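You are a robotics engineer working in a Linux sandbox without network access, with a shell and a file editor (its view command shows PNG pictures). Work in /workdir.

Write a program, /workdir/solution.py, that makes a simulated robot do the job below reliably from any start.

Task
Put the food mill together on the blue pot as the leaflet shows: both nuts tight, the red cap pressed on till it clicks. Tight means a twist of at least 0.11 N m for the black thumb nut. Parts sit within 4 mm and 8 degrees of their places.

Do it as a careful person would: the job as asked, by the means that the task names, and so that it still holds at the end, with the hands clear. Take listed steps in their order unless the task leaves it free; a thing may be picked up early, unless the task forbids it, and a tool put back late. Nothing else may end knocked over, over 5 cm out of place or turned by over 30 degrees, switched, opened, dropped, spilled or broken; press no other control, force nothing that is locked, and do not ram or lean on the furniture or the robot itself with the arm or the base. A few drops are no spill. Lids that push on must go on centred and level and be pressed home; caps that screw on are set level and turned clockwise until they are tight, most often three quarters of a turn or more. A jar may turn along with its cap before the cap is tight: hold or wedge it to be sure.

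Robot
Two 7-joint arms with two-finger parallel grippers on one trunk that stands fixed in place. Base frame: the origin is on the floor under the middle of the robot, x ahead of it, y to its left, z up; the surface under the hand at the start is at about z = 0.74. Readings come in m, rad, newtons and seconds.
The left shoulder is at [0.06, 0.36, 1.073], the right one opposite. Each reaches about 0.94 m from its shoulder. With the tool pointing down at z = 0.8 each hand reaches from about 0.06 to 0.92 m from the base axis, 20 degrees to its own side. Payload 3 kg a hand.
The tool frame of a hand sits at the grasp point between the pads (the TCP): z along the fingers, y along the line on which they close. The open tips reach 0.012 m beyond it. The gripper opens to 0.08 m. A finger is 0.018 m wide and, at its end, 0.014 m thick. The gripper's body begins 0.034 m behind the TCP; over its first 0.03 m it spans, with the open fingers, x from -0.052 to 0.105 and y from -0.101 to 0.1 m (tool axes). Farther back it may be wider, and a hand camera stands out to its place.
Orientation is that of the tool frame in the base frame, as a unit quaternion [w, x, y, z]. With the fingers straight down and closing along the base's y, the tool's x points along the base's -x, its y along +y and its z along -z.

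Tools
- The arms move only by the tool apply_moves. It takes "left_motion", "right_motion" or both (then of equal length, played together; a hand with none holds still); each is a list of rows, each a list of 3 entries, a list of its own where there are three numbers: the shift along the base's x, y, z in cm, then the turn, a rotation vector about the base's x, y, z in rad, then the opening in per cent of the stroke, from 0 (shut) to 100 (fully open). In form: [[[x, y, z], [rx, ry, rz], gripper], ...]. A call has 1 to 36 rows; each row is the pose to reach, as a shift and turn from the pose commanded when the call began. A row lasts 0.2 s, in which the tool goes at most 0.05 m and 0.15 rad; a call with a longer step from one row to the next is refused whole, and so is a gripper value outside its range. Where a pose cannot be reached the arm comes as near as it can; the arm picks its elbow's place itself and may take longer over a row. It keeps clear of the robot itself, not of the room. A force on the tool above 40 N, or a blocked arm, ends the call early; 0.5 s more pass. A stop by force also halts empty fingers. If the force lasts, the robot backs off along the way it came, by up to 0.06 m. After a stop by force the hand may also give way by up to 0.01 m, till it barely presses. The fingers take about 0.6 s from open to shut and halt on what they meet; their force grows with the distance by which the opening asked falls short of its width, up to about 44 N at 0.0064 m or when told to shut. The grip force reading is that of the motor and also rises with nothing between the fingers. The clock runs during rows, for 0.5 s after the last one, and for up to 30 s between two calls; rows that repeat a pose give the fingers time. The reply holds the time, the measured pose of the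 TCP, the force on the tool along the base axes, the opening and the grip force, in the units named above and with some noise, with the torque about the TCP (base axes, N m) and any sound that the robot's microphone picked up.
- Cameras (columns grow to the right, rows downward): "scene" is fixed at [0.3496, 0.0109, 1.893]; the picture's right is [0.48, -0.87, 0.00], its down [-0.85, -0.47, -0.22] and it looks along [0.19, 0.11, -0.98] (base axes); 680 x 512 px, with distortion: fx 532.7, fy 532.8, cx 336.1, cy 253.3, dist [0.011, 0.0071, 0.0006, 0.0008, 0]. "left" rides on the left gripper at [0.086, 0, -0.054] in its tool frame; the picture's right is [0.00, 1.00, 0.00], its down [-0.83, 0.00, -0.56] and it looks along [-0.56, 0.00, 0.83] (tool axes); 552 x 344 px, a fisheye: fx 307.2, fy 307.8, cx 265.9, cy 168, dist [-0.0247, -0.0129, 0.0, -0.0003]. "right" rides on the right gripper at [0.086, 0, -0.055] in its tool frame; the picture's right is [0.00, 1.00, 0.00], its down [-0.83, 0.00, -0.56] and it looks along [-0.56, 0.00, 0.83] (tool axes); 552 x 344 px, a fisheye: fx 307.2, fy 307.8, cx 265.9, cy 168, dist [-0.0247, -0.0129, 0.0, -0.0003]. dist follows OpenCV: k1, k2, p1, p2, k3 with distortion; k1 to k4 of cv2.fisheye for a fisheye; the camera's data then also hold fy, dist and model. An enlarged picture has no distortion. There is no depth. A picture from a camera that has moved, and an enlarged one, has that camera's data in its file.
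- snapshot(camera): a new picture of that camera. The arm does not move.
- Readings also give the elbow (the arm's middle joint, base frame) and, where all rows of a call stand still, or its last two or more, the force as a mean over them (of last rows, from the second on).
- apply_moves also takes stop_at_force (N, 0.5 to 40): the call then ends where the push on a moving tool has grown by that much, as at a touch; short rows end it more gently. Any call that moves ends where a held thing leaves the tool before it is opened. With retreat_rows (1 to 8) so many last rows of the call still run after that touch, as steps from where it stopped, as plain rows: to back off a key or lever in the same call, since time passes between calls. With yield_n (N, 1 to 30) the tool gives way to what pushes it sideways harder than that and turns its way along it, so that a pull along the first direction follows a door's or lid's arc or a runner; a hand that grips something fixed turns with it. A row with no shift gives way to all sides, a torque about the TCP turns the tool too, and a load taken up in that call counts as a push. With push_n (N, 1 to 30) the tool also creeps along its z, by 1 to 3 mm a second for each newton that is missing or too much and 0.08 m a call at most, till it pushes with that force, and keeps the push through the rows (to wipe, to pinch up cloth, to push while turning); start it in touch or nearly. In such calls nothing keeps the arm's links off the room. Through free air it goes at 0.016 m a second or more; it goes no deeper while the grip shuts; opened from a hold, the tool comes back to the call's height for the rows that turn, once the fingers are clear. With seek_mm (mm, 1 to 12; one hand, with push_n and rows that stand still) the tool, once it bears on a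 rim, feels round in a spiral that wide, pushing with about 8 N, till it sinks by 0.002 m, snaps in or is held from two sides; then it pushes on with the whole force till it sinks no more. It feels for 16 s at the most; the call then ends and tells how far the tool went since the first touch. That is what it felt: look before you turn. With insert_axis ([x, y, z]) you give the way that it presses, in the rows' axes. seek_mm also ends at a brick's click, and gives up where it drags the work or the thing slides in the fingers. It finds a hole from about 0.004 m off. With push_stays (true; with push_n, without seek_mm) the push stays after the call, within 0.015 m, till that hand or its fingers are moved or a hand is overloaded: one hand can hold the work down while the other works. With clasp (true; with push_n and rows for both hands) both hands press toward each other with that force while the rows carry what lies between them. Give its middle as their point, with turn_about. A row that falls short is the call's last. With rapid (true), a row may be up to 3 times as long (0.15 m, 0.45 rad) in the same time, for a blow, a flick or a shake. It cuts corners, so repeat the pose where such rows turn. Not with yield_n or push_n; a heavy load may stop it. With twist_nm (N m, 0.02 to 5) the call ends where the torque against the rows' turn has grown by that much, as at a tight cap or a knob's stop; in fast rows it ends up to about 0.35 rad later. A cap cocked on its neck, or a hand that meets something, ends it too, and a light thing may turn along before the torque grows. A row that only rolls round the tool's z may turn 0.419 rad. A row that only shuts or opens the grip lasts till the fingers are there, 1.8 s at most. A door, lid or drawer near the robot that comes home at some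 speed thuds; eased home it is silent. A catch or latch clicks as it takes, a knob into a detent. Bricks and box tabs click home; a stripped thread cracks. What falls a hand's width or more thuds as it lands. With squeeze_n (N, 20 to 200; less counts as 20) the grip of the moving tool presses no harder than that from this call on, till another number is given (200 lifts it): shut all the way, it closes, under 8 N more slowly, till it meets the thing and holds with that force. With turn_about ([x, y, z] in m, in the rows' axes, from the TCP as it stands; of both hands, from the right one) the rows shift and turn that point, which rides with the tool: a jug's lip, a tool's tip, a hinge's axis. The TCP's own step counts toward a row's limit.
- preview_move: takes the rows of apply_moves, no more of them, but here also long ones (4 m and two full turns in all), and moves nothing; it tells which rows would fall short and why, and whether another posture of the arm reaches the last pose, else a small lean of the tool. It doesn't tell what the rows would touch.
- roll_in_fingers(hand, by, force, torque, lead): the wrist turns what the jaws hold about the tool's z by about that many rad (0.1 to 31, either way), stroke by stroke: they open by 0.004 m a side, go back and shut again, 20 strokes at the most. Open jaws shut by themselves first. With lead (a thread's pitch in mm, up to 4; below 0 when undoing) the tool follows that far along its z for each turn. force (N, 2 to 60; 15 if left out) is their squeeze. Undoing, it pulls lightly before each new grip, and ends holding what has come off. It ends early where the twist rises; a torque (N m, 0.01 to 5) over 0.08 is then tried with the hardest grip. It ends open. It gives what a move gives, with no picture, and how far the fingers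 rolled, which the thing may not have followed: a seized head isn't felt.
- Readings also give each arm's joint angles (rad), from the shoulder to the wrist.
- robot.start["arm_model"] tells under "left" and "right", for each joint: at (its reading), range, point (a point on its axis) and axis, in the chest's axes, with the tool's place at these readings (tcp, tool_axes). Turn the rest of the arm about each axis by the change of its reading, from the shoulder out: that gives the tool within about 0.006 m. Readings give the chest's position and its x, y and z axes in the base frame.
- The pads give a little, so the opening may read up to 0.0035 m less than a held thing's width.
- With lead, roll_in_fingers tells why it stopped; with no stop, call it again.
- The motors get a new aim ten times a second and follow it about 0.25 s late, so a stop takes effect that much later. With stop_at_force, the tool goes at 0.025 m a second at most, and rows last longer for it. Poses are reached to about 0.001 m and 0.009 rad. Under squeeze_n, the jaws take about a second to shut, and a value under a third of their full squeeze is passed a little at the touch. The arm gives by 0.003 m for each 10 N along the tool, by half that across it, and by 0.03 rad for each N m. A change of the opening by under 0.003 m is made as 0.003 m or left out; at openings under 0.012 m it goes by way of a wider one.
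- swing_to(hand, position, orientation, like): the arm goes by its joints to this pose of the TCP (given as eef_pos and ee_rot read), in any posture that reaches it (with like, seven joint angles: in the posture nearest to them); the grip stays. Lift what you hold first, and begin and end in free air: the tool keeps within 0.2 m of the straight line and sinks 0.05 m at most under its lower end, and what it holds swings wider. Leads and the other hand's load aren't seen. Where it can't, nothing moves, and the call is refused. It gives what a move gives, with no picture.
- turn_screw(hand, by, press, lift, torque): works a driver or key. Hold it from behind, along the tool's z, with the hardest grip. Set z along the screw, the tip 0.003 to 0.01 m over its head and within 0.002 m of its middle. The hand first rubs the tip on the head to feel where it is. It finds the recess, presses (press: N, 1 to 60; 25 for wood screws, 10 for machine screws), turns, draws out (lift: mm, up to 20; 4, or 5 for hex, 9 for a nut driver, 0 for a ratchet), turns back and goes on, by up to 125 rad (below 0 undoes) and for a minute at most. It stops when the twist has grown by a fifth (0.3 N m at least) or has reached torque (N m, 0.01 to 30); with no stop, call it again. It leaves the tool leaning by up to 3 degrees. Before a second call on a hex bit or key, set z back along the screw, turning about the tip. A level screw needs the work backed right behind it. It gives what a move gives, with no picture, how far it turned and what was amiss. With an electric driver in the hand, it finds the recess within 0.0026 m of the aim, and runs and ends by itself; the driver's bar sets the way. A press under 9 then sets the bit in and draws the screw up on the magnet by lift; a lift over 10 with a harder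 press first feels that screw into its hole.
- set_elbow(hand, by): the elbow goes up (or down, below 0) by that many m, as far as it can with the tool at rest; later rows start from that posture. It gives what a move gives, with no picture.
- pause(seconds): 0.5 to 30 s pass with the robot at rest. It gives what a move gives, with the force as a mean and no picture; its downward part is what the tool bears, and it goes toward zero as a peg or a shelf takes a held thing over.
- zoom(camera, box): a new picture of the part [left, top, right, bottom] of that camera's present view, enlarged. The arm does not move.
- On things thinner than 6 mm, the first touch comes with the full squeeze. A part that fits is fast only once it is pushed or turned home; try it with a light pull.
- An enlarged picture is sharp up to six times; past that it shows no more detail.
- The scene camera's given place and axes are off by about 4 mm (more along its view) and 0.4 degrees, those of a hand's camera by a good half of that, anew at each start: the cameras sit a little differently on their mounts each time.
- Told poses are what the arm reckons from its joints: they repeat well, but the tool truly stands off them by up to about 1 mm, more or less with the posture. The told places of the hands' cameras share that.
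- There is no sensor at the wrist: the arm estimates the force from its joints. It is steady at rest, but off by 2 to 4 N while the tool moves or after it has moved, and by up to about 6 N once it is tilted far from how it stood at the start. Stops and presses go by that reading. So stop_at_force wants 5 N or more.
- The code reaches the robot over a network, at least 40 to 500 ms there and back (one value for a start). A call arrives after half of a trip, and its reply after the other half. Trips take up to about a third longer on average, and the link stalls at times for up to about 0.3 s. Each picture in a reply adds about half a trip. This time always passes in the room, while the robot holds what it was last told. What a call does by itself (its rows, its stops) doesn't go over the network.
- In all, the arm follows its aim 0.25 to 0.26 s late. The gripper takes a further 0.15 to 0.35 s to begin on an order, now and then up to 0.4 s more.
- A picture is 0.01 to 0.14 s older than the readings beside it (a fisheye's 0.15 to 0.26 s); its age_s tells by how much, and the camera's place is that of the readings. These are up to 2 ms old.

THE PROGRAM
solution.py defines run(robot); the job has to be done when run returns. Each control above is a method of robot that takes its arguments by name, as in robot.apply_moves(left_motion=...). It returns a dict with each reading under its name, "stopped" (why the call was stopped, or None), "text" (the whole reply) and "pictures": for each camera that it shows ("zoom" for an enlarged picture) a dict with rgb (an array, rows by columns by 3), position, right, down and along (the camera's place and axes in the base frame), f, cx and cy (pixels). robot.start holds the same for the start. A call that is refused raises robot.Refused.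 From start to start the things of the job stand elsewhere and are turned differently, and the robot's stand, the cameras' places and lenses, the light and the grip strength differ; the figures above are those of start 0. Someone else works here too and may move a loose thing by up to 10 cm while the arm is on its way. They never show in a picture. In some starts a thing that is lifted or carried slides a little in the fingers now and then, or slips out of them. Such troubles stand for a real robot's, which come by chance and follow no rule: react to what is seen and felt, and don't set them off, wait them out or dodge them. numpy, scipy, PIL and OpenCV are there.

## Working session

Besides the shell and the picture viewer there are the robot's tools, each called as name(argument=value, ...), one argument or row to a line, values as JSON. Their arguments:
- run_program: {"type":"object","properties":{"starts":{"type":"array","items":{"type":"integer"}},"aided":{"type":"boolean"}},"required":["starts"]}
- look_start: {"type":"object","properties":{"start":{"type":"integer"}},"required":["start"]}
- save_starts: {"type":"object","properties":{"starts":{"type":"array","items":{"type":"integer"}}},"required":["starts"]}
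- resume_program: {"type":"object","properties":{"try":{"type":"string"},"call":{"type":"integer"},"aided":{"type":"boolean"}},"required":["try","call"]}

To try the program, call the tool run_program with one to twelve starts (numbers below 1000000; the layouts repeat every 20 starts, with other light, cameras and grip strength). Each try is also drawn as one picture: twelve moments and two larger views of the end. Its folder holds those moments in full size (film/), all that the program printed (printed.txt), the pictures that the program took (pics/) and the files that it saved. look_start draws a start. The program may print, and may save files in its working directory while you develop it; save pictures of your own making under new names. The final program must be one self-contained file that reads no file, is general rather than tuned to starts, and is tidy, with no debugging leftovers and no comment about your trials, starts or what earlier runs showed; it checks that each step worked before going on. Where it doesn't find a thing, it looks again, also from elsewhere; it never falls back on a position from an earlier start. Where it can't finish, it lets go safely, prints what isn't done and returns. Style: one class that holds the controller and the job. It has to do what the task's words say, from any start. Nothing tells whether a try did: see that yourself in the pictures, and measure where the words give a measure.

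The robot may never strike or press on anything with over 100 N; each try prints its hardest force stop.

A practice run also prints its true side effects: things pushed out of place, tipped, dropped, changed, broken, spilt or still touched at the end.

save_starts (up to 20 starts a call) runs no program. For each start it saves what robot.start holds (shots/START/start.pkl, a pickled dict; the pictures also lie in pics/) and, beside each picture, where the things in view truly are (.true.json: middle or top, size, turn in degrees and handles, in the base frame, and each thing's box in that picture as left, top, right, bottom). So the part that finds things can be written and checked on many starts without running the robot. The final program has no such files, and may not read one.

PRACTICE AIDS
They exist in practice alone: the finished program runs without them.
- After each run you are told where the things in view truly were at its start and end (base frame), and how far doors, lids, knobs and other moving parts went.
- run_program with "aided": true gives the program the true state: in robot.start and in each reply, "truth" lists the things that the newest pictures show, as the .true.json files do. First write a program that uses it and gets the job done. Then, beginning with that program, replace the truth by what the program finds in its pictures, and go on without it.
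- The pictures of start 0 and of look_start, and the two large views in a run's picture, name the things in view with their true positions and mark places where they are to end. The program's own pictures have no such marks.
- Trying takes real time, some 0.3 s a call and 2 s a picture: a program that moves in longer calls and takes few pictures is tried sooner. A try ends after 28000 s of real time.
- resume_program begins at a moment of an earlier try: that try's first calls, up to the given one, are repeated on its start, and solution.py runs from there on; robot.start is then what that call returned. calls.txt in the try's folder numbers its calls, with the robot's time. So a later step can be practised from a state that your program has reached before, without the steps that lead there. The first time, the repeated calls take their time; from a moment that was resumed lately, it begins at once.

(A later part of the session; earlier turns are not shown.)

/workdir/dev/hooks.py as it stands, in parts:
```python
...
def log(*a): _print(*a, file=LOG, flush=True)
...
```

run_program(
  starts=[0,1,4,5,6,7],
  aided=true,
)

```text
start 0: the program ran to its end; ended at 1133 s after 646 calls; force stops 1, the hardest at 40 N; side effects: none; picture: runs/018_start0/film.png
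truly, at the start (base frame, m): blue enamel pot middle [0.603, 0.143, 0.78], turned 178.0 degrees; mill hopper middle [0.636, 0.442, 0.788], turned 72.0 degrees; sieve disc middle [0.608, -0.299, 0.754], turned -3.0 degrees; mill paddle middle [0.61, 0.016, 0.786], turned -84.0 degrees; spacer sleeve middle [0.449, 0.217, 0.754], turned 34.0 degrees; cross bar middle [0.396, 0.274, 0.744], turned -88.0 degrees; mill crank middle [0.564, -0.165, 0.771], turned 103.0 degrees; black thumb nut middle [0.601, -0.408, 0.748], turned -14.0 degrees; black thumb nut middle [0.499, -0.093, 0.756], turned 73.0 degrees; red spindle cap middle [0.458, -0.013, 0.757], turned -59.0 degrees; hopper board middle [0.591, 0.406, 0.744], turned -89.0 degrees; paddle board middle [0.59, -0.142, 0.752], turned -89.0 degrees
truly, at the end (base frame, m): blue enamel pot middle [0.603, 0.145, 0.78], turned 178.0 degrees; mill hopper middle [0.603, 0.145, 0.841], turned 53.0 degrees; sieve disc middle [0.603, 0.147, 0.812], turned 27.0 degrees; mill paddle middle [0.603, 0.147, 0.851], turned 53.0 degrees; spacer sleeve middle [0.602, 0.147, 0.845], turned -11.0 degrees; cross bar middle [0.602, 0.147, 0.864], turned -127.0 degrees; mill crank middle [0.578, 0.166, 0.89], turned 143.0 degrees; black thumb nut middle [0.662, 0.223, 0.882], turned 150.0 degrees; black thumb nut middle [0.543, 0.067, 0.882], turned 30.0 degrees; red spindle cap middle [0.601, 0.148, 0.893], turned -29.0 degrees
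paddle: the paddle is nowhere to be seen
bar: the bar won't go into its place
bar: the bar won't go into its place
end t=1133.0 calls=646 cpu=87 real=1315

start 1: the program ran to its end; ended at 315 s after 206 calls; force stops 0; side effects: none; picture: runs/018_start1/film.png
truly, at the start (base frame, m): blue enamel pot middle [0.645, 0.172, 0.78], turned -67.0 degrees; mill hopper middle [0.656, 0.572, 0.788], turned -85.0 degrees; sieve disc middle [0.826, -0.161, 0.757], turned 3.0 degrees; mill paddle middle [0.719, -0.028, 0.791], turned -177.0 degrees; spacer sleeve middle [0.503, 0.295, 0.754], turned 95.0 degrees; cross bar middle [0.486, 0.47, 0.752], turned -74.0 degrees; mill crank middle [0.647, -0.137, 0.771], turned 23.0 degrees; black thumb nut middle [0.529, -0.181, 0.756], turned -57.0 degrees; black thumb nut middle [0.569, -0.136, 0.756], turned -87.0 degrees; red spindle cap middle [0.744, -0.222, 0.757], turned 110.0 degrees; food mill leaflet middle [0.93, 0.268, 0.873], turned -98.0 degrees; hopper board middle [0.612, 0.568, 0.744], turned -85.0 degrees; paddle board middle [0.67, -0.116, 0.752], turned -88.0 degrees
truly, at the end (base frame, m): blue enamel pot middle [0.645, 0.172, 0.78], turned -67.0 degrees; mill hopper middle [0.645, 0.171, 0.841], turned -119.0 degrees; sieve disc middle [0.645, 0.171, 0.812], turned -27.0 degrees; mill paddle middle [0.645, 0.171, 0.85], turned -119.0 degrees; spacer sleeve middle [0.646, 0.17, 0.845], turned 96.0 degrees; cross bar middle [0.58, 0.276, 0.744], turned -155.0 degrees; mill crank middle [0.647, -0.137, 0.771], turned 23.0 degrees; black thumb nut middle [0.529, -0.181, 0.756], turned -57.0 degrees; black thumb nut middle [0.569, -0.136, 0.756], turned -87.0 degrees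; red spindle cap middle [0.744, -0.222, 0.757], turned 110.0 degrees; hopper board middle [0.612, 0.568, 0.744], turned -85.0 degrees; food mill leaflet middle [0.93, 0.268, 0.873], turned -98.0 degrees
bar: the bar slipped out of the fingers
bar: no hand can take the bar
bar: no hand can take the bar
bar: no hand can take the bar
end t=314.7 calls=206 cpu=32 real=336

start 4: the program ran to its end; ended at 497 s after 351 calls; force stops 0; side effects: none; picture: runs/018_start4/film.png
truly, at the start (base frame, m): blue enamel pot middle [0.614, 0.187, 0.78], turned 11.0 degrees; mill hopper middle [0.576, 0.504, 0.788], turned -79.0 degrees; sieve disc middle [0.61, -0.19, 0.757], turned -90.0 degrees; mill paddle middle [0.61, -0.06, 0.794], turned -90.0 degrees; spacer sleeve middle [0.671, -0.31, 0.754], turned 52.0 degrees; cross bar middle [0.419, 0.455, 0.752], turned -102.0 degrees; mill crank middle [0.505, -0.164, 0.771], turned -90.0 degrees; black thumb nut middle [0.385, 0.128, 0.748], turned 58.0 degrees; black thumb nut middle [0.459, -0.084, 0.756], turned 37.0 degrees; red spindle cap middle [0.412, -0.153, 0.757], turned -119.0 degrees; paddle board middle [0.53, -0.125, 0.752], turned -90.0 degrees
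truly, at the end (base frame, m): blue enamel pot middle [0.614, 0.187, 0.78], turned 11.0 degrees; mill hopper middle [0.614, 0.187, 0.841], turned -120.0 degrees; sieve disc middle [0.614, 0.187, 0.812], turned -37.0 degrees; mill paddle middle [0.615, 0.187, 0.851], turned -120.0 degrees; spacer sleeve middle [0.614, 0.187, 0.845], turned 111.0 degrees; cross bar middle [0.614, 0.187, 0.864], turned -120.0 degrees; mill crank middle [0.642, 0.172, 0.89], turned -30.0 degrees; black thumb nut middle [0.663, 0.272, 0.882], turned 75.0 degrees; black thumb nut middle [0.565, 0.102, 0.882], turned 60.0 degrees; red spindle cap middle [0.616, 0.186, 0.893], turned -74.0 degrees; hopper board middle [0.532, 0.495, 0.744], turned -79.0 degrees
disc: the disc is no longer where it was
sleeve: the right arm fell short
end t=496.7 calls=351 cpu=46 real=616

start 5: the program ran to its end; ended at 1269 s after 752 calls; force stops 0; side effects: none; picture: runs/018_start5/film.png
truly, at the start (base frame, m): blue enamel pot middle [0.674, 0.266, 0.78], turned -11.0 degrees; mill hopper middle [0.673, 0.522, 0.788], turned -95.0 degrees; sieve disc middle [0.743, -0.176, 0.757], turned -68.0 degrees; mill paddle middle [0.656, 0.082, 0.79], turned -133.0 degrees; spacer sleeve middle [0.532, 0.259, 0.754], turned 2.0 degrees; cross bar middle [0.546, 0.626, 0.752], turned -104.0 degrees; mill crank middle [0.635, -0.101, 0.771], turned 108.0 degrees; black thumb nut middle [0.458, 0.003, 0.748], turned 32.0 degrees; black thumb nut middle [0.548, 0.167, 0.748], turned -72.0 degrees; red spindle cap middle [0.788, 0.042, 0.757], turned -45.0 degrees; paddle board middle [0.661, -0.051, 0.752], turned -87.0 degrees; hopper board middle [0.628, 0.526, 0.744],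 turned -95.0 degrees
truly, at the end (base frame, m): blue enamel pot middle [0.674, 0.264, 0.78], turned -12.0 degrees; mill hopper middle [0.674, 0.264, 0.841], turned -114.0 degrees; sieve disc middle [0.674, 0.263, 0.812], turned -4.0 degrees; mill paddle middle [0.674, 0.263, 0.85], turned 66.0 degrees; spacer sleeve middle [0.674, 0.262, 0.845], turned -58.0 degrees; cross bar middle [0.674, 0.263, 0.864], turned -114.0 degrees; mill crank middle [0.702, 0.25, 0.891], turned -24.0 degrees; black thumb nut middle [0.634, 0.174, 0.882], turned 60.0 degrees; black thumb nut middle [0.713, 0.353, 0.882], turned -135.0 degrees; red spindle cap middle [0.628, 0.276, 0.823], turned -10.0 degrees; hopper board middle [0.628, 0.526, 0.744], turned -95.0 degrees; food mill leaflet middle [0.997, 0.276, 0.873], turned -88.0 degrees
bar: the bar won't go into its place
bar: the bar won't go into its place
cap: the cap is nowhere to be seen
cap: the cap is nowhere to be seen
end t=1268.7 calls=752 cpu=96 real=1475

start 6: the program ran to its end; ended at 424 s after 277 calls; force stops 0; side effects: none; picture: runs/018_start6/film.png
truly, at the start (base frame, m): blue enamel pot middle [0.565, 0.16, 0.78], turned -27.0 degrees; mill hopper middle [0.53, 0.447, 0.788], turned -115.0 degrees; sieve disc middle [0.607, -0.229, 0.757], turned 152.0 degrees; mill paddle middle [0.56, -0.06, 0.794], turned -90.0 degrees; spacer sleeve middle [0.327, 0.142, 0.754], turned -40.0 degrees; cross bar middle [0.344, 0.496, 0.752], turned 100.0 degrees; mill crank middle [0.439, -0.111, 0.771], turned -175.0 degrees; black thumb nut middle [0.308, -0.198, 0.752], turned -87.0 degrees; black thumb nut middle [0.653, -0.058, 0.748], turned 29.0 degrees; red spindle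 cap middle [0.569, -0.334, 0.749], turned 51.0 degrees; hopper board middle [0.478, 0.472, 0.744], turned -92.0 degrees; paddle board middle [0.48, -0.125, 0.752], turned -90.0 degrees; food mill leaflet middle [0.832, 0.17, 0.873], turned -76.0 degrees
truly, at the end (base frame, m): blue enamel pot middle [0.565, 0.16, 0.78], turned -27.0 degrees; mill hopper middle [0.566, 0.16, 0.841], turned -120.0 degrees; sieve disc middle [0.566, 0.162, 0.812], turned -176.0 degrees; mill paddle middle [0.566, 0.161, 0.85], turned -120.0 degrees; spacer sleeve middle [0.567, 0.161, 0.845], turned -76.0 degrees; cross bar middle [0.566, 0.161, 0.864], turned 60.0 degrees; mill crank middle [0.439, -0.111, 0.771], turned -175.0 degrees; black thumb nut middle [0.308, -0.198, 0.752], turned -87.0 degrees; black thumb nut middle [0.653, -0.058, 0.748], turned 29.0 degrees; red spindle cap middle [0.569, -0.334, 0.749], turned 51.0 degrees; paddle board middle [0.48, -0.125, 0.752], turned -90.0 degrees; food mill leaflet middle [0.832, 0.17, 0.873], turned -76.0 degrees; fresh pasta sheet middle [0.955, -0.19, 0.768], its own corners [[0.889, -0.095, 0.766], [0.889, -0.285, 0.766], [1.019, -0.282, 0.767], [1.019, -0.098, 0.767]], 100% lying open; pasta board middle [0.955, -0.19, 0.754], turned -90.0 degrees
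disc: the disc slipped out of the fingers
paddle: the paddle slipped out of the fingers
nut 1: the fingers missed the nut 1
nut 1: the fingers missed the nut 1
end t=424.1 calls=277 cpu=43 real=461

start 7: the program ran to its end; ended at 1263 s after 796 calls; force stops 0; side effects: none; picture: runs/018_start7/film.png
truly, at the start (base frame, m): blue enamel pot middle [0.524, 0.163, 0.78], turned 64.0 degrees; mill hopper middle [0.525, 0.434, 0.788], turned 69.0 degrees; sieve disc middle [0.557, -0.228, 0.757], turned -144.0 degrees; mill paddle middle [0.351, -0.3, 0.782], turned 69.0 degrees; spacer sleeve middle [0.369, -0.194, 0.762], turned 149.0 degrees; cross bar middle [0.335, 0.246, 0.749], turned -85.0 degrees; mill crank middle [0.479, -0.117, 0.771], turned 155.0 degrees; black thumb nut middle [0.387, 0.098, 0.748], turned -86.0 degrees; black thumb nut middle [0.525, -0.007, 0.756], turned -63.0 degrees; red spindle cap middle [0.305, -0.083, 0.757], turned -132.0 degrees; paddle board middle [0.453, -0.129, 0.752], turned -88.0 degrees; food mill leaflet middle [0.856, 0.19, 0.873], turned -84.0 degrees; hopper board middle [0.468, 0.466, 0.744], turned -87.0 degrees
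truly, at the end (base frame, m): blue enamel pot middle [0.524, 0.164, 0.78], turned 64.0 degrees; mill hopper middle [0.524, 0.164, 0.841], turned 61.0 degrees; sieve disc middle [0.526, 0.164, 0.812], turned -114.0 degrees; mill paddle middle [0.525, 0.165, 0.851], turned 61.0 degrees; spacer sleeve middle [0.524, 0.165, 0.845], turned 162.0 degrees; cross bar middle [0.525, 0.165, 0.864], turned -119.0 degrees; mill crank middle [0.497, 0.181, 0.89], turned 151.0 degrees; black thumb nut middle [0.572, 0.25, 0.882], turned -60.0 degrees; black thumb nut middle [0.477, 0.079, 0.882], turned -75.0 degrees; red spindle cap middle [0.305, -0.083, 0.757], turned -132.0 degrees; food mill leaflet middle [0.856, 0.19, 0.873], turned -84.0 degrees; paddle board middle [0.453, -0.129, 0.752], turned -88.0 degrees; hopper board middle [0.468, 0.466, 0.744], turned -87.0 degrees
disc: the disc doesn't lie in the fingers as it should
crank: the crank doesn't stay in its place
crank: the crank doesn't stay in its place
crank: the crank doesn't stay in its place
end t=1262.9 calls=796 cpu=90 real=1471
```

```bash
cd /workdir && cat > dev/lg.sh <<'EOF'
#!/bin/bash
# lg.sh run pattern before after
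grep -n -B${3:-8} -A${4:-8} -m${5:-1} -E "$2" /workdir/runs/$1/log.txt | sed -E "s/\{'stop_at_force': ([0-9]+)\}/sf\1/; s/ T\.tilt/ Tt/; s/ T\.yaw/ Ty/; s/ [0-9.]+s$//; s/ +/ /g" | cut -c1-${W:-250}
EOF
chmod +x dev/lg.sh; dev/lg.sh 018_start1 '^!!' 12 14; echo; dev/lg.sh 018_start6 '^!!' 6 9 2; echo; dev/lg.sh 018_start7 '^!!' 7 8
```

```text
82-insert #149 t=226.9 cpu=24 0.0
83- #154 t=241.2 l [646.5 168. 861.8] w 0.0182 F [0.9, 0.8, 2.4] M [-0.17, 0.14, -0.08] sf6 
84-release #154 t=241.2 cpu=24
85- fit39 #158 sleeve q=0.90 at [645.6 170.2 831.1] moved [ 0.3 0. -3.4] tilt 0.1 yaw 0.2 err [-0.4 0.2 0.1] Tt 0 Ty 96.0
86-install #158 t=246.2 cpu=24 bar J [[0.051, 0.34, 0.281], [-0.094, -0.52, -0.597]]
87- fit40 #160 bar q=1.00 at [486.3 470.2 747.4] moved [ 0.3 2.2 -0.6] tilt 0.8 yaw 105.9 err [ 0.2 0.2 -0.6] Tt 0 Ty -74.0
88-plan_fitting #160 t=249.5 cpu=24 bar
89- -> left pitch/yaw at pick [0. 0. 0.] -74 goal 61
90-pick #160 t=249.5 cpu=24 bar left
91- fit41 #162 bar q=1.00 at [485.7 470. 747.4] moved [-0.6 -0.2 -0. ] tilt 0.2 yaw 105.9 err [-0.3 0. -0.6] Tt 0 Ty -74.0
92- #164 t=257.9 l [485.6 469.9 761.4] w 0.038 F [-0.4, 1.6, 0.7] M [-0.14, -0.12, -0.14] sf8 
93-line_up #166 t=260.7 cpu=25 1.063 J [[-0.326, 0.311, 0.059], [-0.094, -0.52, -0.597]]
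94:!! bar: the bar slipped out of the fingers
95-install #168 t=265.1 cpu=25 bar J [[-0.082, 0.318, 0.311], [-0.096, -0.52, -0.597]]
96-survey #168 t=265.1 cpu=25 -0.03
97- {'pot': [645.0, 172.0, 740.0], 'hopper': [645.0, 171.0, 799.0], 'disc': [646.0, 171.0, 803.0], 'paddle': [645.0, 171.0, 807.0], 'sleeve': [646.0, 170.0, 831.0], 'leaflet': [836.0, 280.0, 740.0], 'bar': [580.0, 276.0, 740.0], 'crank': [620.0, -148
98- fit42 #202 bar q=1.00 at [579.8 276. 739.4] moved [-0.2 0. -0.6] tilt 1.1 yaw 25.4 err [-0.1 -0. -0.6] Tt 0 Ty -155.0
99-plan_fitting #202 t=310.7 cpu=30 bar
100-plan_transfer #202 t=310.7 cpu=31 bar
101-!! bar: no hand can take the bar
102-install #202 t=310.7 cpu=31 bar J [[-0.384, 0.127, 0.545], [-0.031, -0.538, -0.651]]
103- fit43 #204 bar q=1.00 at [579.7 276.4 739.6] moved [-0.1 0.3 0.2] tilt 1.1 yaw 25.4 err [-0.2 0.3 -0.4] Tt 0 Ty -155.0
104-plan_fitting #204 t=312.7 cpu=31 bar
105-plan_transfer #204 t=312.7 cpu=31 bar
106-!! bar: no hand can take the bar
107-install #204 t=312.7 cpu=31 bar J [[-0.382, 0.126, 0.545], [-0.031, -0.538, -0.651]]
108- fit44 #206 bar q=1.00 at [579.8 276.1 739.7] moved [ 0.1 -0.2 0. ] tilt 1.1 yaw 25.4 err [-0.1 0.1 -0.3] Tt 0 Ty -155.0

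24- fit12 #64 disc q=0.98 at [ 606.8 -228.2 748. ] moved [ 0.8 -0.2 -0. ] tilt 0.5 yaw -0.0 err [-0.1 0.9 -0. ] Tt 0 Ty 152.0
25-plan_fitting #64 t=96.8 cpu=11 disc
26- -> right pitch/yaw at pick [0. 0. 0.] 60 goal 30
27-pick #64 t=96.8 cpu=12 disc right
28- fit13 #66 disc q=0.98 at [ 606.7 -228.5 747.8] moved [-0.2 -0.4 -0.2] tilt 0.4 yaw -0.0 err [-0.3 0.5 -0.2] Tt 0 Ty 152.0
29- #68 t=105.7 r [ 608. -226.8 770.2] w 0.033 F [-0.3, 1.2, 1.1] M [-0.19, -0.1, -0.01] sf8 
30:!! disc: the disc slipped out of the fingers
31-install #71 t=110.2 cpu=12 disc J [[-0.328, -0.457, -0.38], [0.213, 0.503, 0.023]]
32-survey #71 t=110.2 cpu=12 -0.03
33- {'pot': [565.0, 160.0, 740.0], 'hopper': [566.0, 160.0, 798.0], 'leaflet': [738.0, 148.0, 740.0], 'bar': [344.0, 496.0, 748.0], 'crank': [468.0, -106.0, 748.0], 'disc': [606.0, -228.0, 748.0], 'cap': [568.0, -332.0, 744.0], 'nut 1': [652.0, -60.0
34- fit14 #105 disc q=0.98 at [ 605.9 -228.1 747.9] moved [-0.1 -0.1 -0.1] tilt 0.5 yaw 0.0 err [ 0. 0.9 -0.1] Tt 0 Ty 153.0
35-plan_fitting #105 t=161.3 cpu=18 disc
36- -> right pitch/yaw at pick [0. 0. 0.] 60 goal 30
37-pick #105 t=161.3 cpu=18 disc right
38- fit15 #107 disc q=0.98 at [ 606. -228.6 748. ] moved [ 0.1 -0.5 0.1] tilt 0.4 yaw -0.0 err [0.1 0.5 0. ] Tt 0 Ty 153.0
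39- #109 t=170.2 r [ 607.6 -226.4 770.7] w 0.0337 F [-0.6, 0.9, 1.5] M [-0.21, -0.03, 0.12] sf8 
--
52-plan_fitting #128 t=195.7 cpu=20 paddle
53- -> right pitch/yaw at pick [0. 0. 0.] 60 goal 60
54-pick #128 t=195.7 cpu=22 paddle right
55- fit23 #130 paddle q=0.91 at [559.6 -59.4 750.6] moved [ 0.1 -0. 0. ] tilt 0.0 yaw 89.8 err [-0.4 0.6 -0.4] Tt 0 Ty -90.0
56- #132 t=204.1 r [561. -57.1 807.9] w 0.0251 F [-0.1, 0.2, 0.8] M [-0.24, -0.13, 0.04] sf8 
57-line_up #134 t=206.9 cpu=22 1.052 J [[-0.508, -0.429, -0.213], [0.503, 0.468, 0.04]]
58:!! paddle: the paddle slipped out of the fingers
59-install #136 t=210.3 cpu=22 paddle J [[-0.508, -0.429, -0.213], [0.572, 0.351, 0.072]]
60-survey #136 t=210.3 cpu=22 -0.03
61- {'pot': [565.0, 160.0, 740.0], 'hopper': [565.0, 162.0, 799.0], 'disc': [566.0, 163.0, 801.0], 'leaflet': [738.0, 146.0, 740.0], 'bar': [344.0, 494.0, 748.0], 'crank': [468.0, -106.0, 748.0], 'cap': [568.0, -332.0, 744.0], 'nut 1': [652.0, -60.0,
62- fit24 #170 paddle q=0.96 at [558.7 -58.6 750.6] moved [ 0.7 -0.6 -0.4] tilt 0.2 yaw 92.7 err [-0.2 0.4 -0.4] Tt 0 Ty -87.0
63-plan_fitting #170 t=259.0 cpu=29 paddle
64- -> right pitch/yaw at pick [0. 0. 0.] 63 goal 60
65-pick #170 t=259.0 cpu=30 paddle right
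66- fit25 #172 paddle q=0.93 at [559.1 -58.7 750.7] moved [ 0.4 -0.1 0.1] tilt 0.1 yaw 92.7 err [ 0.1 0.4 -0.3] Tt 0 Ty -87.0
67- #174 t=267.5 r [560.2 -56.8 808.1] w 0.0251 F [-0.5, 1.9, 0.6] M [-0.3, -0.09, -0.08] sf8 

28- fit13 #68 disc q=0.98 at [ 557.4 -228.2 748.1] moved [ 0.2 0.1 -0.1] tilt 0.2 yaw -0.0 err [ 0.4 -0.2 0.1] Tt 0 Ty -144.0
29- #70 t=101.2 r [ 558.5 -225.5 770.8] w 0.033 F [-0.4, -0.2, 0.1] M [0.03, 0.08, 0.26] sf8 
30-line_up #72 t=103.8 cpu=12 0.524 J [[-0.25, -0.475, -0.459], [0.283, 0.414, -0.017]]
31- fit14 #74 disc q=0.86 at [489.3 162.6 892.8] moved [-0.4 0.8 -0.7] tilt 0.3 yaw 30.0 err [ 0.4 1.6 -1.2] Tt 0 Ty -114.0
32- fit15 #75 hopper q=0.97 at [524.7 163.9 798.7] moved [0.1 2.4 0.5] tilt 0.1 yaw 60.5 err [ 0.7 0.8 -1.8] Tt 0 Ty 61.0
33- fit16 #77 hopper q=0.91 at [524.7 163.6 798.6] moved [-0. -0.3 -0.1] tilt 0.2 yaw 60.4 err [ 0.5 0.6 -1.9] Tt 0 Ty 61.0
34- fit17 #79 disc q=0.46 at [525.1 165.6 827.6] moved [ 0.6 2. -1.4] tilt 1.2 yaw 30.0 err [ 1. 2.5 -2.4] Tt 0 Ty -114.0
35:!! disc: the disc doesn't lie in the fingers as it should
36-set_down #79 t=111.2 cpu=13
37- #81 t=120.6 r [ 559. -226. 770.6] w 0.0163 F [-2.5, 1.0, 4.0] M [-0.05, -0.04, 0.18] sf6 
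38-release #81 t=120.6 cpu=13
39-install #83 t=123.0 cpu=13 disc J [[-0.248, -0.475, -0.459], [0.26, 0.379, 0.002]]
40- fit18 #85 disc q=0.99 at [ 557.5 -229. 747.9] moved [-0.4 -1.2 0.6] tilt 0.1 yaw 0.2 err [-0.5 -1. -0.1] Tt 0 Ty -144.0
41-plan_fitting #85 t=125.4 cpu=13 disc
42- -> right pitch/yaw at pick [0. 0. 0.] 60 goal 30
43-pick #85 t=125.4 cpu=14 disc right
```

```bash
cd /workdir && dev/lg.sh 018_start0 'install.*paddle' 0 34; echo; dev/lg.sh 018_start0 '^line_up' 0 0 20;  dev/lg.sh 018_start0 "!! bar" 30 2
```

```text
41:install #88 t=148.2 cpu=14 paddle J [[-0.278, -0.469, -0.428], [0.663, 0.73, 0.117]]
42- fit21 #90 paddle q=0.99 at [615.9 -2.9 746.4] moved [-0.1 -0.9 0.4] tilt 24.8 yaw 96.6 err [ 0.6 -1.7 -0.6] Tt 25 Ty -84.0
43-plan_fitting #90 t=150.8 cpu=14 paddle
44-plan_transfer #90 t=150.8 cpu=16 paddle
45- -> left pitch/yaw at pick [41.3 -2.7 0. ] -84 goal (array([520. , 340. , 749.8]), 27)
46-pick #90 t=150.8 cpu=18 paddle left
47- fit22 #93 paddle q=0.96 at [615. -1.7 746.1] moved [-0.9 1.2 -0.3] tilt 25.0 yaw 96.7 err [-0.3 -0.3 -0.9] Tt 25 Ty -84.0
48- #95 t=171.1 l [608.6 19.1 796.2] w 0.0251 F [-0.9, -2.3, -1.5] M [0.1, 0.05, -0.02] sf8 
49-set_down #97 t=174.2 cpu=19
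50- #99 t=182.2 l [500.6 352.9 808.5] w 0.0089 F [-0.2, -0.4, -0.6] M [-0.04, 0.14, 0.14] sf6 
51-release #99 t=182.2 cpu=19
52- fit23 #103 paddle q=0.26 at [517.2 342.7 754.1] moved [-2.7 3.1 -5. ] tilt 23.7 yaw 144.1 err [-24.5 9.3 3.4] Tt 12 Ty -34.0
53- fit24 #103 paddle q=0.34 at [522.7 343.9 754.2] moved [ 2.9 4.3 -4.9] tilt 14.3 yaw 136.6 err [-15.8 1.5 5.8] Tt 12 Ty -34.0
54- fit25 #105 paddle q=0.41 at [519.4 345.2 751.7] moved [-0.5 5.6 -7.4] tilt 24.3 yaw 146.3 err [-23.9 10.2 0.9] Tt 12 Ty -34.0
55- fit26 #105 paddle q=0.48 at [519.8 344.5 749.6] moved [-0.1 4.9 -9.5] tilt 23.8 yaw 146.1 err [-22.4 10.5 -1.1] Tt 12 Ty -34.0
56-survey #105 t=192.2 cpu=20 -0.03
57- {'pot': [603.0, 142.0, 739.0], 'hopper': [604.0, 143.0, 799.0], 'disc': [604.0, 144.0, 801.0], 'leaflet': [866.0, 148.0, 740.0], 'bar': [394.0, 274.0, 740.0], 'crank': [568.0, -194.0, 748.0], 'cap': [458.0, -14.0, 744.0], 'nut 1': [600.0, -404.0,
58-survey #137 t=237.8 cpu=26 0.0
59- {'pot': [603.0, 142.0, 739.0], 'hopper': [604.0, 143.0, 799.0], 'disc': [604.0, 144.0, 801.0], 'leaflet': [866.0, 148.0, 740.0], 'bar': [394.0, 274.0, 740.0], 'crank': [572.0, -196.0, 740.0], 'cap': [458.0, -12.0, 744.0], 'nut 1': [602.0, -404.0,
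60-survey #169 t=289.1 cpu=32 0.03
61- #184 t=320.8 r [ 360.8 -629.9 1060. ] w 0.08 F [-1.4, 0.2, 1.3] M [-0.28, -0.16, -0.07] {'hand': 'right', 'position': [0.36, -0.63, 1.06], 'orientation': [0.0, 0.0, 1.0, 0.0], 'like': [-0.73, -0.5, 0.0, 2.5, 0.0, 1.15, -0.73]} 
62- {'pot': [603.0, 142.0, 739.0], 'hopper': [604.0, 143.0, 799.0], 'disc': [604.0, 144.0, 801.0], 'leaflet': [866.0, 146.0, 740.0], 'bar': [396.0, 274.0, 740.0], 'crank': [570.0, -194.0, 748.0], 'cap': [458.0, -14.0, 744.0], 'nut 1': [600.0, -402.0,
63-survey #202 t=345.1 cpu=39 -0.03
64- {'pot': [603.0, 142.0, 739.0], 'hopper': [604.0, 143.0, 799.0], 'disc': [604.0, 144.0, 801.0], 'leaflet': [866.0, 148.0, 740.0], 'bar': [396.0, 274.0, 740.0], 'crank': [568.0, -194.0, 748.0], 'cap': [458.0, -14.0, 744.0], 'nut 1': [600.0, -404.0,
65-!! paddle: the paddle is nowhere to be seen
66-install #234 t=398.9 cpu=46 paddle J [[-2.672, -0.707, 2.122], [-0.522, -0.435, -0.199]]
67- #236 t=409.5 l [ 359.8 629.5 1060. ] w 0.08 F [-0.5, -2.3, 0.1] M [0.17, 0.08, -0.07] {'hand': 'left', 'position': [0.36, 0.63, 1.06], 'orientation': [0.0, 0.0, 1.0, 0.0], 'like': [-0.73, -0.5, 0.0, 2.5, 0.0, 1.15, -0.73]} 
68-survey #236 t=409.5 cpu=46 -0.03
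69- {'pot': [603.0, 142.0, 739.0], 'hopper': [604.0, 143.0, 799.0], 'disc': [604.0, 144.0, 801.0], 'leaflet': [866.0, 148.0, 740.0], 'bar': [394.0, 274.0, 740.0], 'crank': [568.0, -194.0, 748.0], 'cap': [458.0, -14.0, 744.0], 'nut 1': [600.0, -404.0,
70- fit27 #269 paddle q=0.90 at [519. 344.5 746.8] moved [ 1. -1.5 4.8] tilt 11.7 yaw 146.8 err [-0.3 -0. -1. ] Tt 12 Ty -34.0
71-plan_fitting #269 t=460.0 cpu=52 paddle
72- -> left pitch/yaw at pick [ 0.7 11.7 -0. ] -64 goal -127
73-pick #269 t=460.0 cpu=53 paddle left
74- fit28 #271 paddle q=0.97 at [519. 344.7 747.6] moved [-0. 0.2 0.7] tilt 12.0 yaw 146.4 err [-0.1 0.1 -0.4] Tt 12 Ty -34.0
75- #273 t=469.9 l [532. 341.9 803.8] w 0.0251 F [-0.7, -1.2, 0.5] M [0.03, -0.03, -0.07] sf8 

13:line_up #46 t=74.9 cpu=9 0.929 J [[0.133, 0.349, -0.216], [-0.164, -0.492, -0.534]]
--
31:line_up #72 t=123.4 cpu=12 0.524 J [[-0.278, -0.469, -0.428], [0.01, 0.494, 0.086]]
--
76:line_up #275 t=473.0 cpu=53 -2.221 J [[-0.775, 0.435, 0.787], [-0.436, -0.44, -0.281]]
--
93:line_up #305 t=530.7 cpu=58 -0.785 J [[-0.353, 0.326, 0.574], [-0.435, -0.44, -0.281]]
--
112:line_up #341 t=602.8 cpu=61 0.92 J [[-1.208, -0.478, 0.445], [0.766, 0.963, 0.405]]
--
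144:line_up #417 t=729.6 cpu=65 0.916 J [[-1.204, -0.476, 0.443], [0.773, 0.965, 0.396]]
--
176:line_up #491 t=852.2 cpu=69 0.924 J [[-1.201, -0.476, 0.442], [0.799, 0.962, 0.361]]
--
201:line_up #536 t=924.7 cpu=73 -3.142 J [[-1.199, -0.475, 0.44], [0.04, 0.599, -0.059]]
--
231:line_up #567 t=989.9 cpu=79 -0.524 J [[-1.536, -0.873, 2.361], [-0.892, -0.433, 0.152]]
--
252:line_up #596 t=1045.7 cpu=81 2.495 J [[-0.63, -0.426, -0.099], [-0.168, 0.529, 0.436]]
--
269:line_up #625 t=1101.2 cpu=85 0.524 J [[0.305, 0.543, 0.415], [-0.449, -0.447, -0.271]]
103-release #325 t=566.0 cpu=60
104- fit42 #330 sleeve q=0.88 at [603.4 144.8 830.9] moved [ 0.1 -0. -3.8] tilt 0.2 yaw -45.1 err [-0.6 -0.3 -0.1] Tt 0 Ty -11.0
105-install #330 t=576.8 cpu=61 bar J [[-0.595, 0.456, 1.037], [-0.435, -0.44, -0.281]]
106- fit43 #333 bar q=1.00 at [395.3 274.5 739. ] moved [ 1.3 0.5 -1. ] tilt 1.5 yaw 92.2 err [-0.6 0.5 -1. ] Tt 0 Ty -88.0
107-plan_fitting #333 t=584.2 cpu=61 bar
108- -> right pitch/yaw at pick [0. 0. 0.] 92 goal 53
109-pick #333 t=584.2 cpu=61 bar right
110- fit44 #337 bar q=0.98 at [396.9 274.1 739.1] moved [ 1.6 -0.5 0.1] tilt 0.1 yaw 92.0 err [ 0.9 0. -0.9] Tt 0 Ty -88.0
111- #339 t=599.7 r [396.5 274.1 753.2] w 0.0378 F [-1.9, 0.0, -1.7] M [0.01, -0.24, 0.13] sf8 
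112-line_up #341 t=602.8 cpu=61 0.92 J [[-1.208, -0.478, 0.445], [0.766, 0.963, 0.405]]
113- fit45 #343 bar q=1.00 at [574.9 165.1 914.4] moved [-0.5 -0.3 0.2] tilt 0.2 yaw 52.9 err [ 0.9 -1. -0.6] Tt 0 Ty -127.0
114- fit46 #344 hopper q=0.91 at [604.6 142.3 798.8] moved [ 0.8 -0.3 -0.2] tilt 0.1 yaw 52.3 err [ 1.6 -0.7 -1.7] Tt 0 Ty 53.0
115- fit47 #346 paddle q=0.84 at [604.2 143.8 807.5] moved [ 0.8 -1. 0.6] tilt 0.1 yaw -127.7 err [ 1.3 -1.1 0.5] Tt 0 Ty 52.0
116- fit48 #348 hopper q=0.86 at [604.3 142.3 799.1] moved [-0.3 0. 0.2] tilt 0.2 yaw 52.5 err [ 1.3 -0.6 -1.4] Tt 0 Ty 53.0
117- fit49 #350 paddle q=0.86 at [604.3 143.8 807.4] moved [ 0.1 -0. -0.1] tilt 0.1 yaw -127.6 err [ 1.4 -1.1 0.4] Tt 0 Ty 52.0
118- fit50 #352 bar q=0.98 at [604.4 144.3 898.6] moved [ 0.1 0.2 -0.1] tilt 0.2 yaw 52.5 err [ 1.5 -0.7 -1.4] Tt 0 Ty -127.0
119- fit51 #353 hopper q=0.75 at [604.3 142.3 799.1] moved [ 0. -0. -0.] tilt 0.2 yaw 52.5 err [ 1.4 -0.6 -1.4] Tt 0 Ty 53.0
120- fit52 #355 paddle q=0.86 at [604.4 143.8 807.4] moved [ 0. -0. -0.] tilt 0.1 yaw -127.6 err [ 1.4 -1.1 0.4] Tt 0 Ty 52.0
121-insert #355 t=614.2 cpu=64 0.92
122- #360 t=626.2 r [604.7 144. 894. ] w 0.0219 F [-2.6, -1.0, 1.9] M [0.08, -0.09, 0.08] sf6 
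123- #365 t=634.6 r [605.5 145.2 894.4] w 0.0219 F [-1.4, -0.5, -1.1] M [0.09, -0.05, 0.09] sf6 
124- #369 t=641.4 r [604. 143.9 893.6] w 0.0219 F [-3.3, 1.3, -1.6] M [-0.25, -0.22, 0.04] sf6 
125- #374 t=649.4 r [605.2 145.1 894.5] w 0.0219 F [-1.3, 0.7, -1.2] M [-0.04, -0.1, -0.02] sf6 
126- #379 t=659.7 r [604.6 143.4 882.9] w 0.0219 F [-1.3, 0.3, 1.0] M [0.01, -0.06, -0.01] sf6 
127- #383 t=666.1 r [605.4 144.7 883.2] w 0.0219 F [-5.3, -3.9, 0.5] M [-0.21, -0.09, 0.08] sf6 
128- #388 t=675.1 r [603.6 143.7 882.9] w 0.0219 F [-0.6, -1.1, -1.0] M [-0.08, -0.05, 0.09] sf6 
129- #393 t=682.7 r [605.8 143.3 882.8] w 0.0219 F [-2.7, -1.1, -0.6] M [0.01, -0.21, 0.09] sf6 
130- #398 t=690.6 r [604. 145. 882.7] w 0.0219 F [-1.9, -1.0, 0.9] M [0.08, -0.09, 0.11] sf6 
131- #400 t=694.2 r [605.7 143.9 882.8] w 0.0219 F [-1.2, -0.3, 0.1] M [0.16, 0.04, 0.0] sf6 
132- #405 t=702.4 r [603.9 144.8 882.8] w 0.0219 F [0.6, -1.0, -0.8] M [-0.04, 0.07, -0.01] sf6 
133:!! bar: the bar won't go into its place
134-set_down #405 t=702.4 cpu=64
135- #407 t=712.2 r [397.2 274.3 753.2] w 0.0219 F [-1.8, -1.4, 0.3] M [0.15, -0.17, 0.04] sf6 
```

```bash
cd /workdir && dev/lg.sh 018_start5 'install.*cap' 0 34; echo; dev/lg.sh 018_start7 'install.*crank' 0 36; echo; dev/lg.sh 018_start6 'install.*nut' 0 26
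```

```text
250:install #447 t=774.6 cpu=50 cap J [[0.044, 0.346, 0.141], [-0.606, -0.433, -0.12]]
251- fit112 #449 cap q=1.00 at [788.1 42.2 748. ] moved [0.1 0.2 4. ] tilt 0.3 yaw -0.0 err [0.1 0.2 0. ] Tt 0 Ty -45.0
252-plan_fitting #449 t=777.9 cpu=50 cap
253- -> left pitch/yaw at pick [ -3.1 -11.6 0. ] -15 goal -45
254-pick #449 t=777.9 cpu=50 cap left
255- fit113 #451 cap q=0.93 at [787.8 42.3 748.2] moved [-0.3 0.1 0.2] tilt 0.4 yaw 0.0 err [-0.1 0.3 0.2] Tt 0 Ty -45.0
256- #453 t=785.4 l [789.8 41.4 763.7] w 0.0349 F [-1.9, -1.4, 1.9] M [0.06, -0.28, 0.02] sf8 
257-line_up #455 t=788.5 cpu=50 -0.785 J [[0.34, 1.072, 0.11], [-0.606, -0.433, -0.12]]
258- fit114 #457 cap q=0.60 at [705.3 279.7 928.3] moved [ 0.3 -0.9 0.1] tilt 3.3 yaw -44.7 err [-0.1 0.1 0.2] Tt 0 Ty -90.0
259- fit115 #459 paddle q=0.80 at [673.8 262.7 806.4] moved [-0.5 -0.4 -1. ] tilt 1.0 yaw -114.4 err [-0.6 0.1 -1.6] Tt 1 Ty 66.0
260- fit116 #462 paddle q=0.67 at [673.9 262.6 806.5] moved [ 0.2 -0.1 0.1] tilt 0.3 yaw -114.2 err [-1. -0.3 -1.5] Tt 1 Ty 66.0
261- fit117 #464 cap q=0.57 at [674.7 261.7 907.3] moved [ 0.4 -0.9 -0.4] tilt 1.8 yaw -45.0 err [-0.4 -0. -0.7] Tt 3 Ty -90.0
262- fit118 #466 paddle q=0.61 at [674. 262.7 806.3] moved [ 0.1 0.1 -0.2] tilt 0.2 yaw -114.3 err [-0.8 -0.2 -1.7] Tt 1 Ty 66.0
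263-insert #466 t=798.6 cpu=53 -0.785
264- #468 t=804.5 l [675.5 261.6 909.2] w 0.0189 F [-0.4, 0.1, 2.8] M [-0.12, -0.03, 0.14] sf6 
265-release #468 t=804.5 cpu=53
266- #469 t=806.1 l [675.5 261.6 909.1] w 0.055 F [-0.2, 0.1, 2.2] M [-0.12, -0.03, 0.14] heard: thud
267- fit119 #472 cap q=0.30 at [669.9 263.2 890.1] moved [-4.7 0.2 -3.5] tilt 1.4 yaw -45.0 err [ 41.7 -12.9 76.1] Tt 99 Ty -10.0
268- fit120 #472 cap q=0.39 at [666.1 265.4 885.4] moved [-8.5 2.4 -8.2] tilt 6.6 yaw -45.0 err [ 38.7 -11.5 71.4] Tt 99 Ty -10.0
269- fit121 #474 cap q=0.13 at [677.3 259.5 897.9] moved [ 2.7 -3.5 4.2] tilt 0.9 yaw -45.0 err [ 49.4 -16.6 83.9] Tt 99 Ty -10.0
270- fit122 #474 cap q=0.38 at [670.8 268.8 886.4] moved [-3.8 5.8 -7.2] tilt 17.2 yaw -45.0 err [44.5 -5.1 72. ] Tt 99 Ty -10.0
271-survey #474 t=814.1 cpu=54 -0.03
272- {'pot': [674.0, 266.0, 740.0], 'hopper': [673.0, 264.0, 799.0], 'disc': [674.0, 266.0, 803.0], 'paddle': [674.0, 263.0, 806.0], 'sleeve': [674.0, 265.0, 831.0], 'bar': [674.0, 263.0, 859.0], 'nut 1': [713.0, 354.0, 874.0], 'nut 2': [633.0, 174.0
273- fit123 #508 cap q=0.48 at [740.5 16.2 742.7] moved [ 2.5 0.2 -1.3] tilt 2.8 yaw 0.0 err [ 112.8 -260.1 -71.4] Tt 99 Ty -10.0
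274- fit124 #508 cap q=0.85 at [745.8 13.9 734. ] moved [ 7.8 -2.1 -10. ] tilt 0.1 yaw -0.0 err [ 117.8 -262.1 -80. ] Tt 99 Ty -10.0
275- fit125 #508 cap q=0.52 at [741.4 15.5 756.4] moved [ 3.4 -0.5 -5.6] tilt 175.2 yaw -165.6 err [ 113.3 -259.7 -75.6] Tt 99 Ty -10.0
276- fit126 #508 cap q=0.54 at [734.8 18. 752.3] moved [ 5.8 2. -2.7] tilt 114.7 yaw -24.8 err [ 114.4 -260.9 -74.4] Tt 99 Ty -10.0
277- fit127 #508 cap q=0.28 at [736.5 9.9 755.4] moved [4.9 0.3 0.4] tilt 99.6 yaw 56.9 err [ 113.5 -258.7 -69.1] Tt 99 Ty -10.0
278- fit128 #508 cap q=0.26 at [734.4 12.8 751.1] moved [-3.6 5.8 -3.9] tilt 91.3 yaw 69.4 err [ 109.6 -254.8 -72.2] Tt 99 Ty -10.0
279- fit129 #508 cap q=0.52 at [747.2 12.9 746.1] moved [ 2.8 3.3 -8.9] tilt 65.2 yaw 144.3 err [ 112.4 -258.6 -73.1] Tt 99 Ty -10.0
280- fit130 #508 cap q=0.51 at [747.6 13.2 746.1] moved [ 0.6 -2.8 -8.9] tilt 67.4 yaw 163.9 err [ 111.8 -259.9 -73.4] Tt 99 Ty -10.0
281- fit131 #508 cap q=0.33 at [743.1 23.8 755.9] moved [-1.2 1.5 0.9] tilt 99.2 yaw -107.1 err [ 112.2 -260.5 -68.5] Tt 99 Ty -10.0
282- fit132 #508 cap q=0.30 at [743.2 23.9 755.6] moved [ 5.2 -1.1 0.6] tilt 98.9 yaw -109.9 err [ 112.4 -260.5 -68.8] Tt 99 Ty -10.0
283- fit133 #508 cap q=0.54 at [735.9 20.3 752.1] moved [ 4.2 -2. -2.9] tilt 113.4 yaw -30.5 err [ 114.8 -260.2 -74.5] Tt 99 Ty -10.0
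284- fit134 #510 cap q=0.52 at [737.7 13.6 740.5] moved [-0.3 -2.4 -3.5] tilt 2.5 yaw 0.0 err [ 109.7 -262.8 -73.5] Tt 99 Ty -10.0

156:install #268 t=401.1 cpu=35 crank J [[-0.496, -0.438, -0.225], [0.269, 0.302, 0.579]]
157- fit76 #270 crank q=0.84 at [ 504.9 -129.7 748.1] moved [0.9 0.3 0.1] tilt 0.5 yaw 154.7 err [-0.2 -0.4 -0.1] Tt 0 Ty 155.0
158-plan_fitting #270 t=403.5 cpu=35 crank
159- -> right pitch/yaw at pick [0. 0. 0.] 155 goal 152
160-pick #270 t=403.5 cpu=35 crank right
161- fit77 #272 crank q=0.88 at [ 504.6 -129.1 747.6] moved [-0.3 0.6 -0.6] tilt 0.3 yaw 154.7 err [-0.4 0. -0.4] Tt 0 Ty 155.0
162- #274 t=412.6 r [ 504.8 -129.4 763.4] w 0.0348 F [-0.3, 0.3, 0.0] M [0.02, 0.04, 0.4] sf8 
163-line_up #276 t=415.1 cpu=35 2.645 J [[-0.496, -0.438, -0.225], [-0.182, 0.503, 0.579]]
164- fit78 #278 crank q=0.81 at [510.3 132.7 923.6] moved [ 0.5 -0.1 -0.2] tilt 3.4 yaw 150.9 err [ 0.1 0.4 -2.2] Tt 0 Ty 151.0
165- fit79 #280 paddle q=0.92 at [526.4 164.5 807.4] moved [ 0.4 1. -0.4] tilt 0.2 yaw 61.8 err [ 0.3 -0.4 0.4] Tt 0 Ty 62.0
166- fit80 #283 paddle q=0.89 at [526.3 164.7 807.2] moved [-0. 0.2 -0.1] tilt 0.2 yaw 61.7 err [ 0.2 -0.3 0.2] Tt 0 Ty 62.0
167- fit81 #285 crank q=0.68 at [525.6 163.6 908.8] moved [-0.2 -0.5 0.1] tilt 0.6 yaw 152.1 err [-0.6 -0.1 -1.9] Tt 3 Ty 152.0
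168- fit82 #287 paddle q=0.87 at [526.4 164.7 807.3] moved [ 0. -0. 0.] tilt 0.2 yaw 61.7 err [ 0.2 -0.3 0.3] Tt 0 Ty 62.0
169-insert #287 t=422.4 cpu=38 2.645
170- #292 t=435.3 r [526.4 164.7 884.9] w 0.0195 F [-0.2, 0.3, 3.7] M [0.04, 0.1, 0.2] sf6 
171-release #292 t=435.3 cpu=38
172- fit83 #297 crank q=0.67 at [523.2 166. 870.8] moved [-2.6 1.3 1.8] tilt 2.6 yaw 151.2 err [ 0.4 -0.3 2.6] Tt 7 Ty 152.0
173- fit84 #297 crank q=0.96 at [523.1 166.3 873.5] moved [-2.7 1.6 4.5] tilt 6.9 yaw 151.6 err [-1.4 0.2 2.9] Tt 7 Ty 152.0
174-plan_fitting #297 t=446.8 cpu=38 crank
175- -> right pitch/yaw at pick [-3.4 -6. 0. ] 152 goal 152
176-pick #297 t=446.8 cpu=38 crank right
177- fit85 #301 crank q=0.79 at [525.5 165.5 871.3] moved [ 2.3 -0.8 -2.2] tilt 6.9 yaw 151.6 err [ 1.1 -0.5 0.6] Tt 7 Ty 152.0
178- #303 t=461.2 r [523.2 166.1 885.8] w 0.0355 F [-0.2, 0.1, 1.0] M [-0.03, 0.11, 0.1] sf8 
179-line_up #305 t=463.8 cpu=39 2.648 J [[-0.475, -0.438, -0.244], [0.297, 0.784, 0.75]]
180- fit86 #307 crank q=0.61 at [509.8 133.2 922.3] moved [ 0.6 -0.8 -0.9] tilt 7.9 yaw 150.5 err [ 0.3 0.8 -3.9] Tt 0 Ty 152.0
181- fit87 #309 paddle q=0.92 at [526.2 163.2 807.7] moved [-0.2 -1.5 0.4] tilt 1.1 yaw 61.4 err [ 0.5 -0.3 -0.3] Tt 1 Ty 61.0
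182- fit88 #312 paddle q=0.79 at [526.2 163.4 807.6] moved [-0. 0.1 -0.1] tilt 1.1 yaw 61.3 err [ 0.5 -0.2 -0.4] Tt 1 Ty 61.0
183- fit89 #314 crank q=0.86 at [522.4 165.8 908.2] moved [-1.8 1. -0.6] tilt 5.6 yaw 152.3 err [-0.9 1. -2.1] Tt 9 Ty 153.0
184- fit90 #316 paddle q=0.83 at [526.1 163.5 807.1] moved [-0.1 0.2 -0.4] tilt 1.3 yaw 61.3 err [ 0.3 0.1 -0.9] Tt 1 Ty 61.0
185-insert #316 t=469.7 cpu=41 2.648
186- #319 t=479.9 r [526. 163.3 885.9] w 0.0195 F [1.3, -1.6, 2.2] M [0.12, 0.14, 0.33] sf6 
187-release #319 t=479.9 cpu=41
188- fit91 #324 crank q=0.73 at [521.8 165.5 871.4] moved [-2.7 1.1 2.7] tilt 2.5 yaw 151.2 err [ 0. -0.9 3.2] Tt 7 Ty 152.0
189- fit92 #324 crank q=0.93 at [522. 165.4 873.2] moved [-2.5 1.1 4.5] tilt 6.8 yaw 151.4 err [-1.3 -0.5 2.6] Tt 7 Ty 152.0
190-plan_fitting #324 t=491.9 cpu=41 crank
191- -> right pitch/yaw at pick [-3.5 -5.8 0. ] 151 goal 151
192-pick #324 t=491.9 cpu=41 crank right

116:install #261 t=396.3 cpu=40 nut 1 J [[0.126, -0.01, 0.25], [-0.024, -0.543, -0.658]]
117- fit51 #263 nut q=0.78 at [652.7 -57.9 740. ] moved [ 0.7 2.1 -4. ] tilt 1.0 yaw -1.1 err [-0.2 -0. 0. ] Tt 0 Ty 29.0
118-plan_fitting #263 t=399.5 cpu=40 nut 1
119- -> left pitch/yaw at pick [0. 0. 0.] -76 goal 15
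120-pick #263 t=399.5 cpu=41 nut 1 left
121- fit52 #265 nut q=0.71 at [653.3 -58.6 739.3] moved [ 0.5 -0.7 -0.7] tilt 0.4 yaw -1.5 err [ 0.3 -0.7 -0.7] Tt 0 Ty 29.0
122- #267 t=407.9 l [653.4 -61.2 760.3] w 0.0386 F [-0.3, 0.8, 0.3] M [-0.05, -0.1, -0.02] sf8 
123-!! nut 1: the fingers missed the nut 1
124-install #269 t=410.5 cpu=42 nut 1 J [[0.339, 0.937, 0.367], [-0.024, -0.543, -0.658]]
125- fit53 #271 nut q=0.79 at [652.9 -58. 740.4] moved [-0.4 0.6 1.1] tilt 0.3 yaw -1.3 err [-0.1 -0. 0.4] Tt 0 Ty 29.0
126-plan_fitting #271 t=412.9 cpu=42 nut 1
127- -> left pitch/yaw at pick [0. 0. 0.] -76 goal 15
128-pick #271 t=412.9 cpu=43 nut 1 left
129- fit54 #273 nut q=0.74 at [653.1 -58.6 739. ] moved [ 0.2 -0.6 -1.3] tilt 0.2 yaw -1.4 err [ 0.1 -0.6 -1. ] Tt 0 Ty 29.0
130- #275 t=421.3 l [654.4 -61. 760. ] w 0.0386 F [0.9, 0.7, 0.1] M [0.13, 0.1, 0.0] sf8 
131-!! nut 1: the fingers missed the nut 1
132-!! end t=424.1 calls=277 cpu=43 real=461
```

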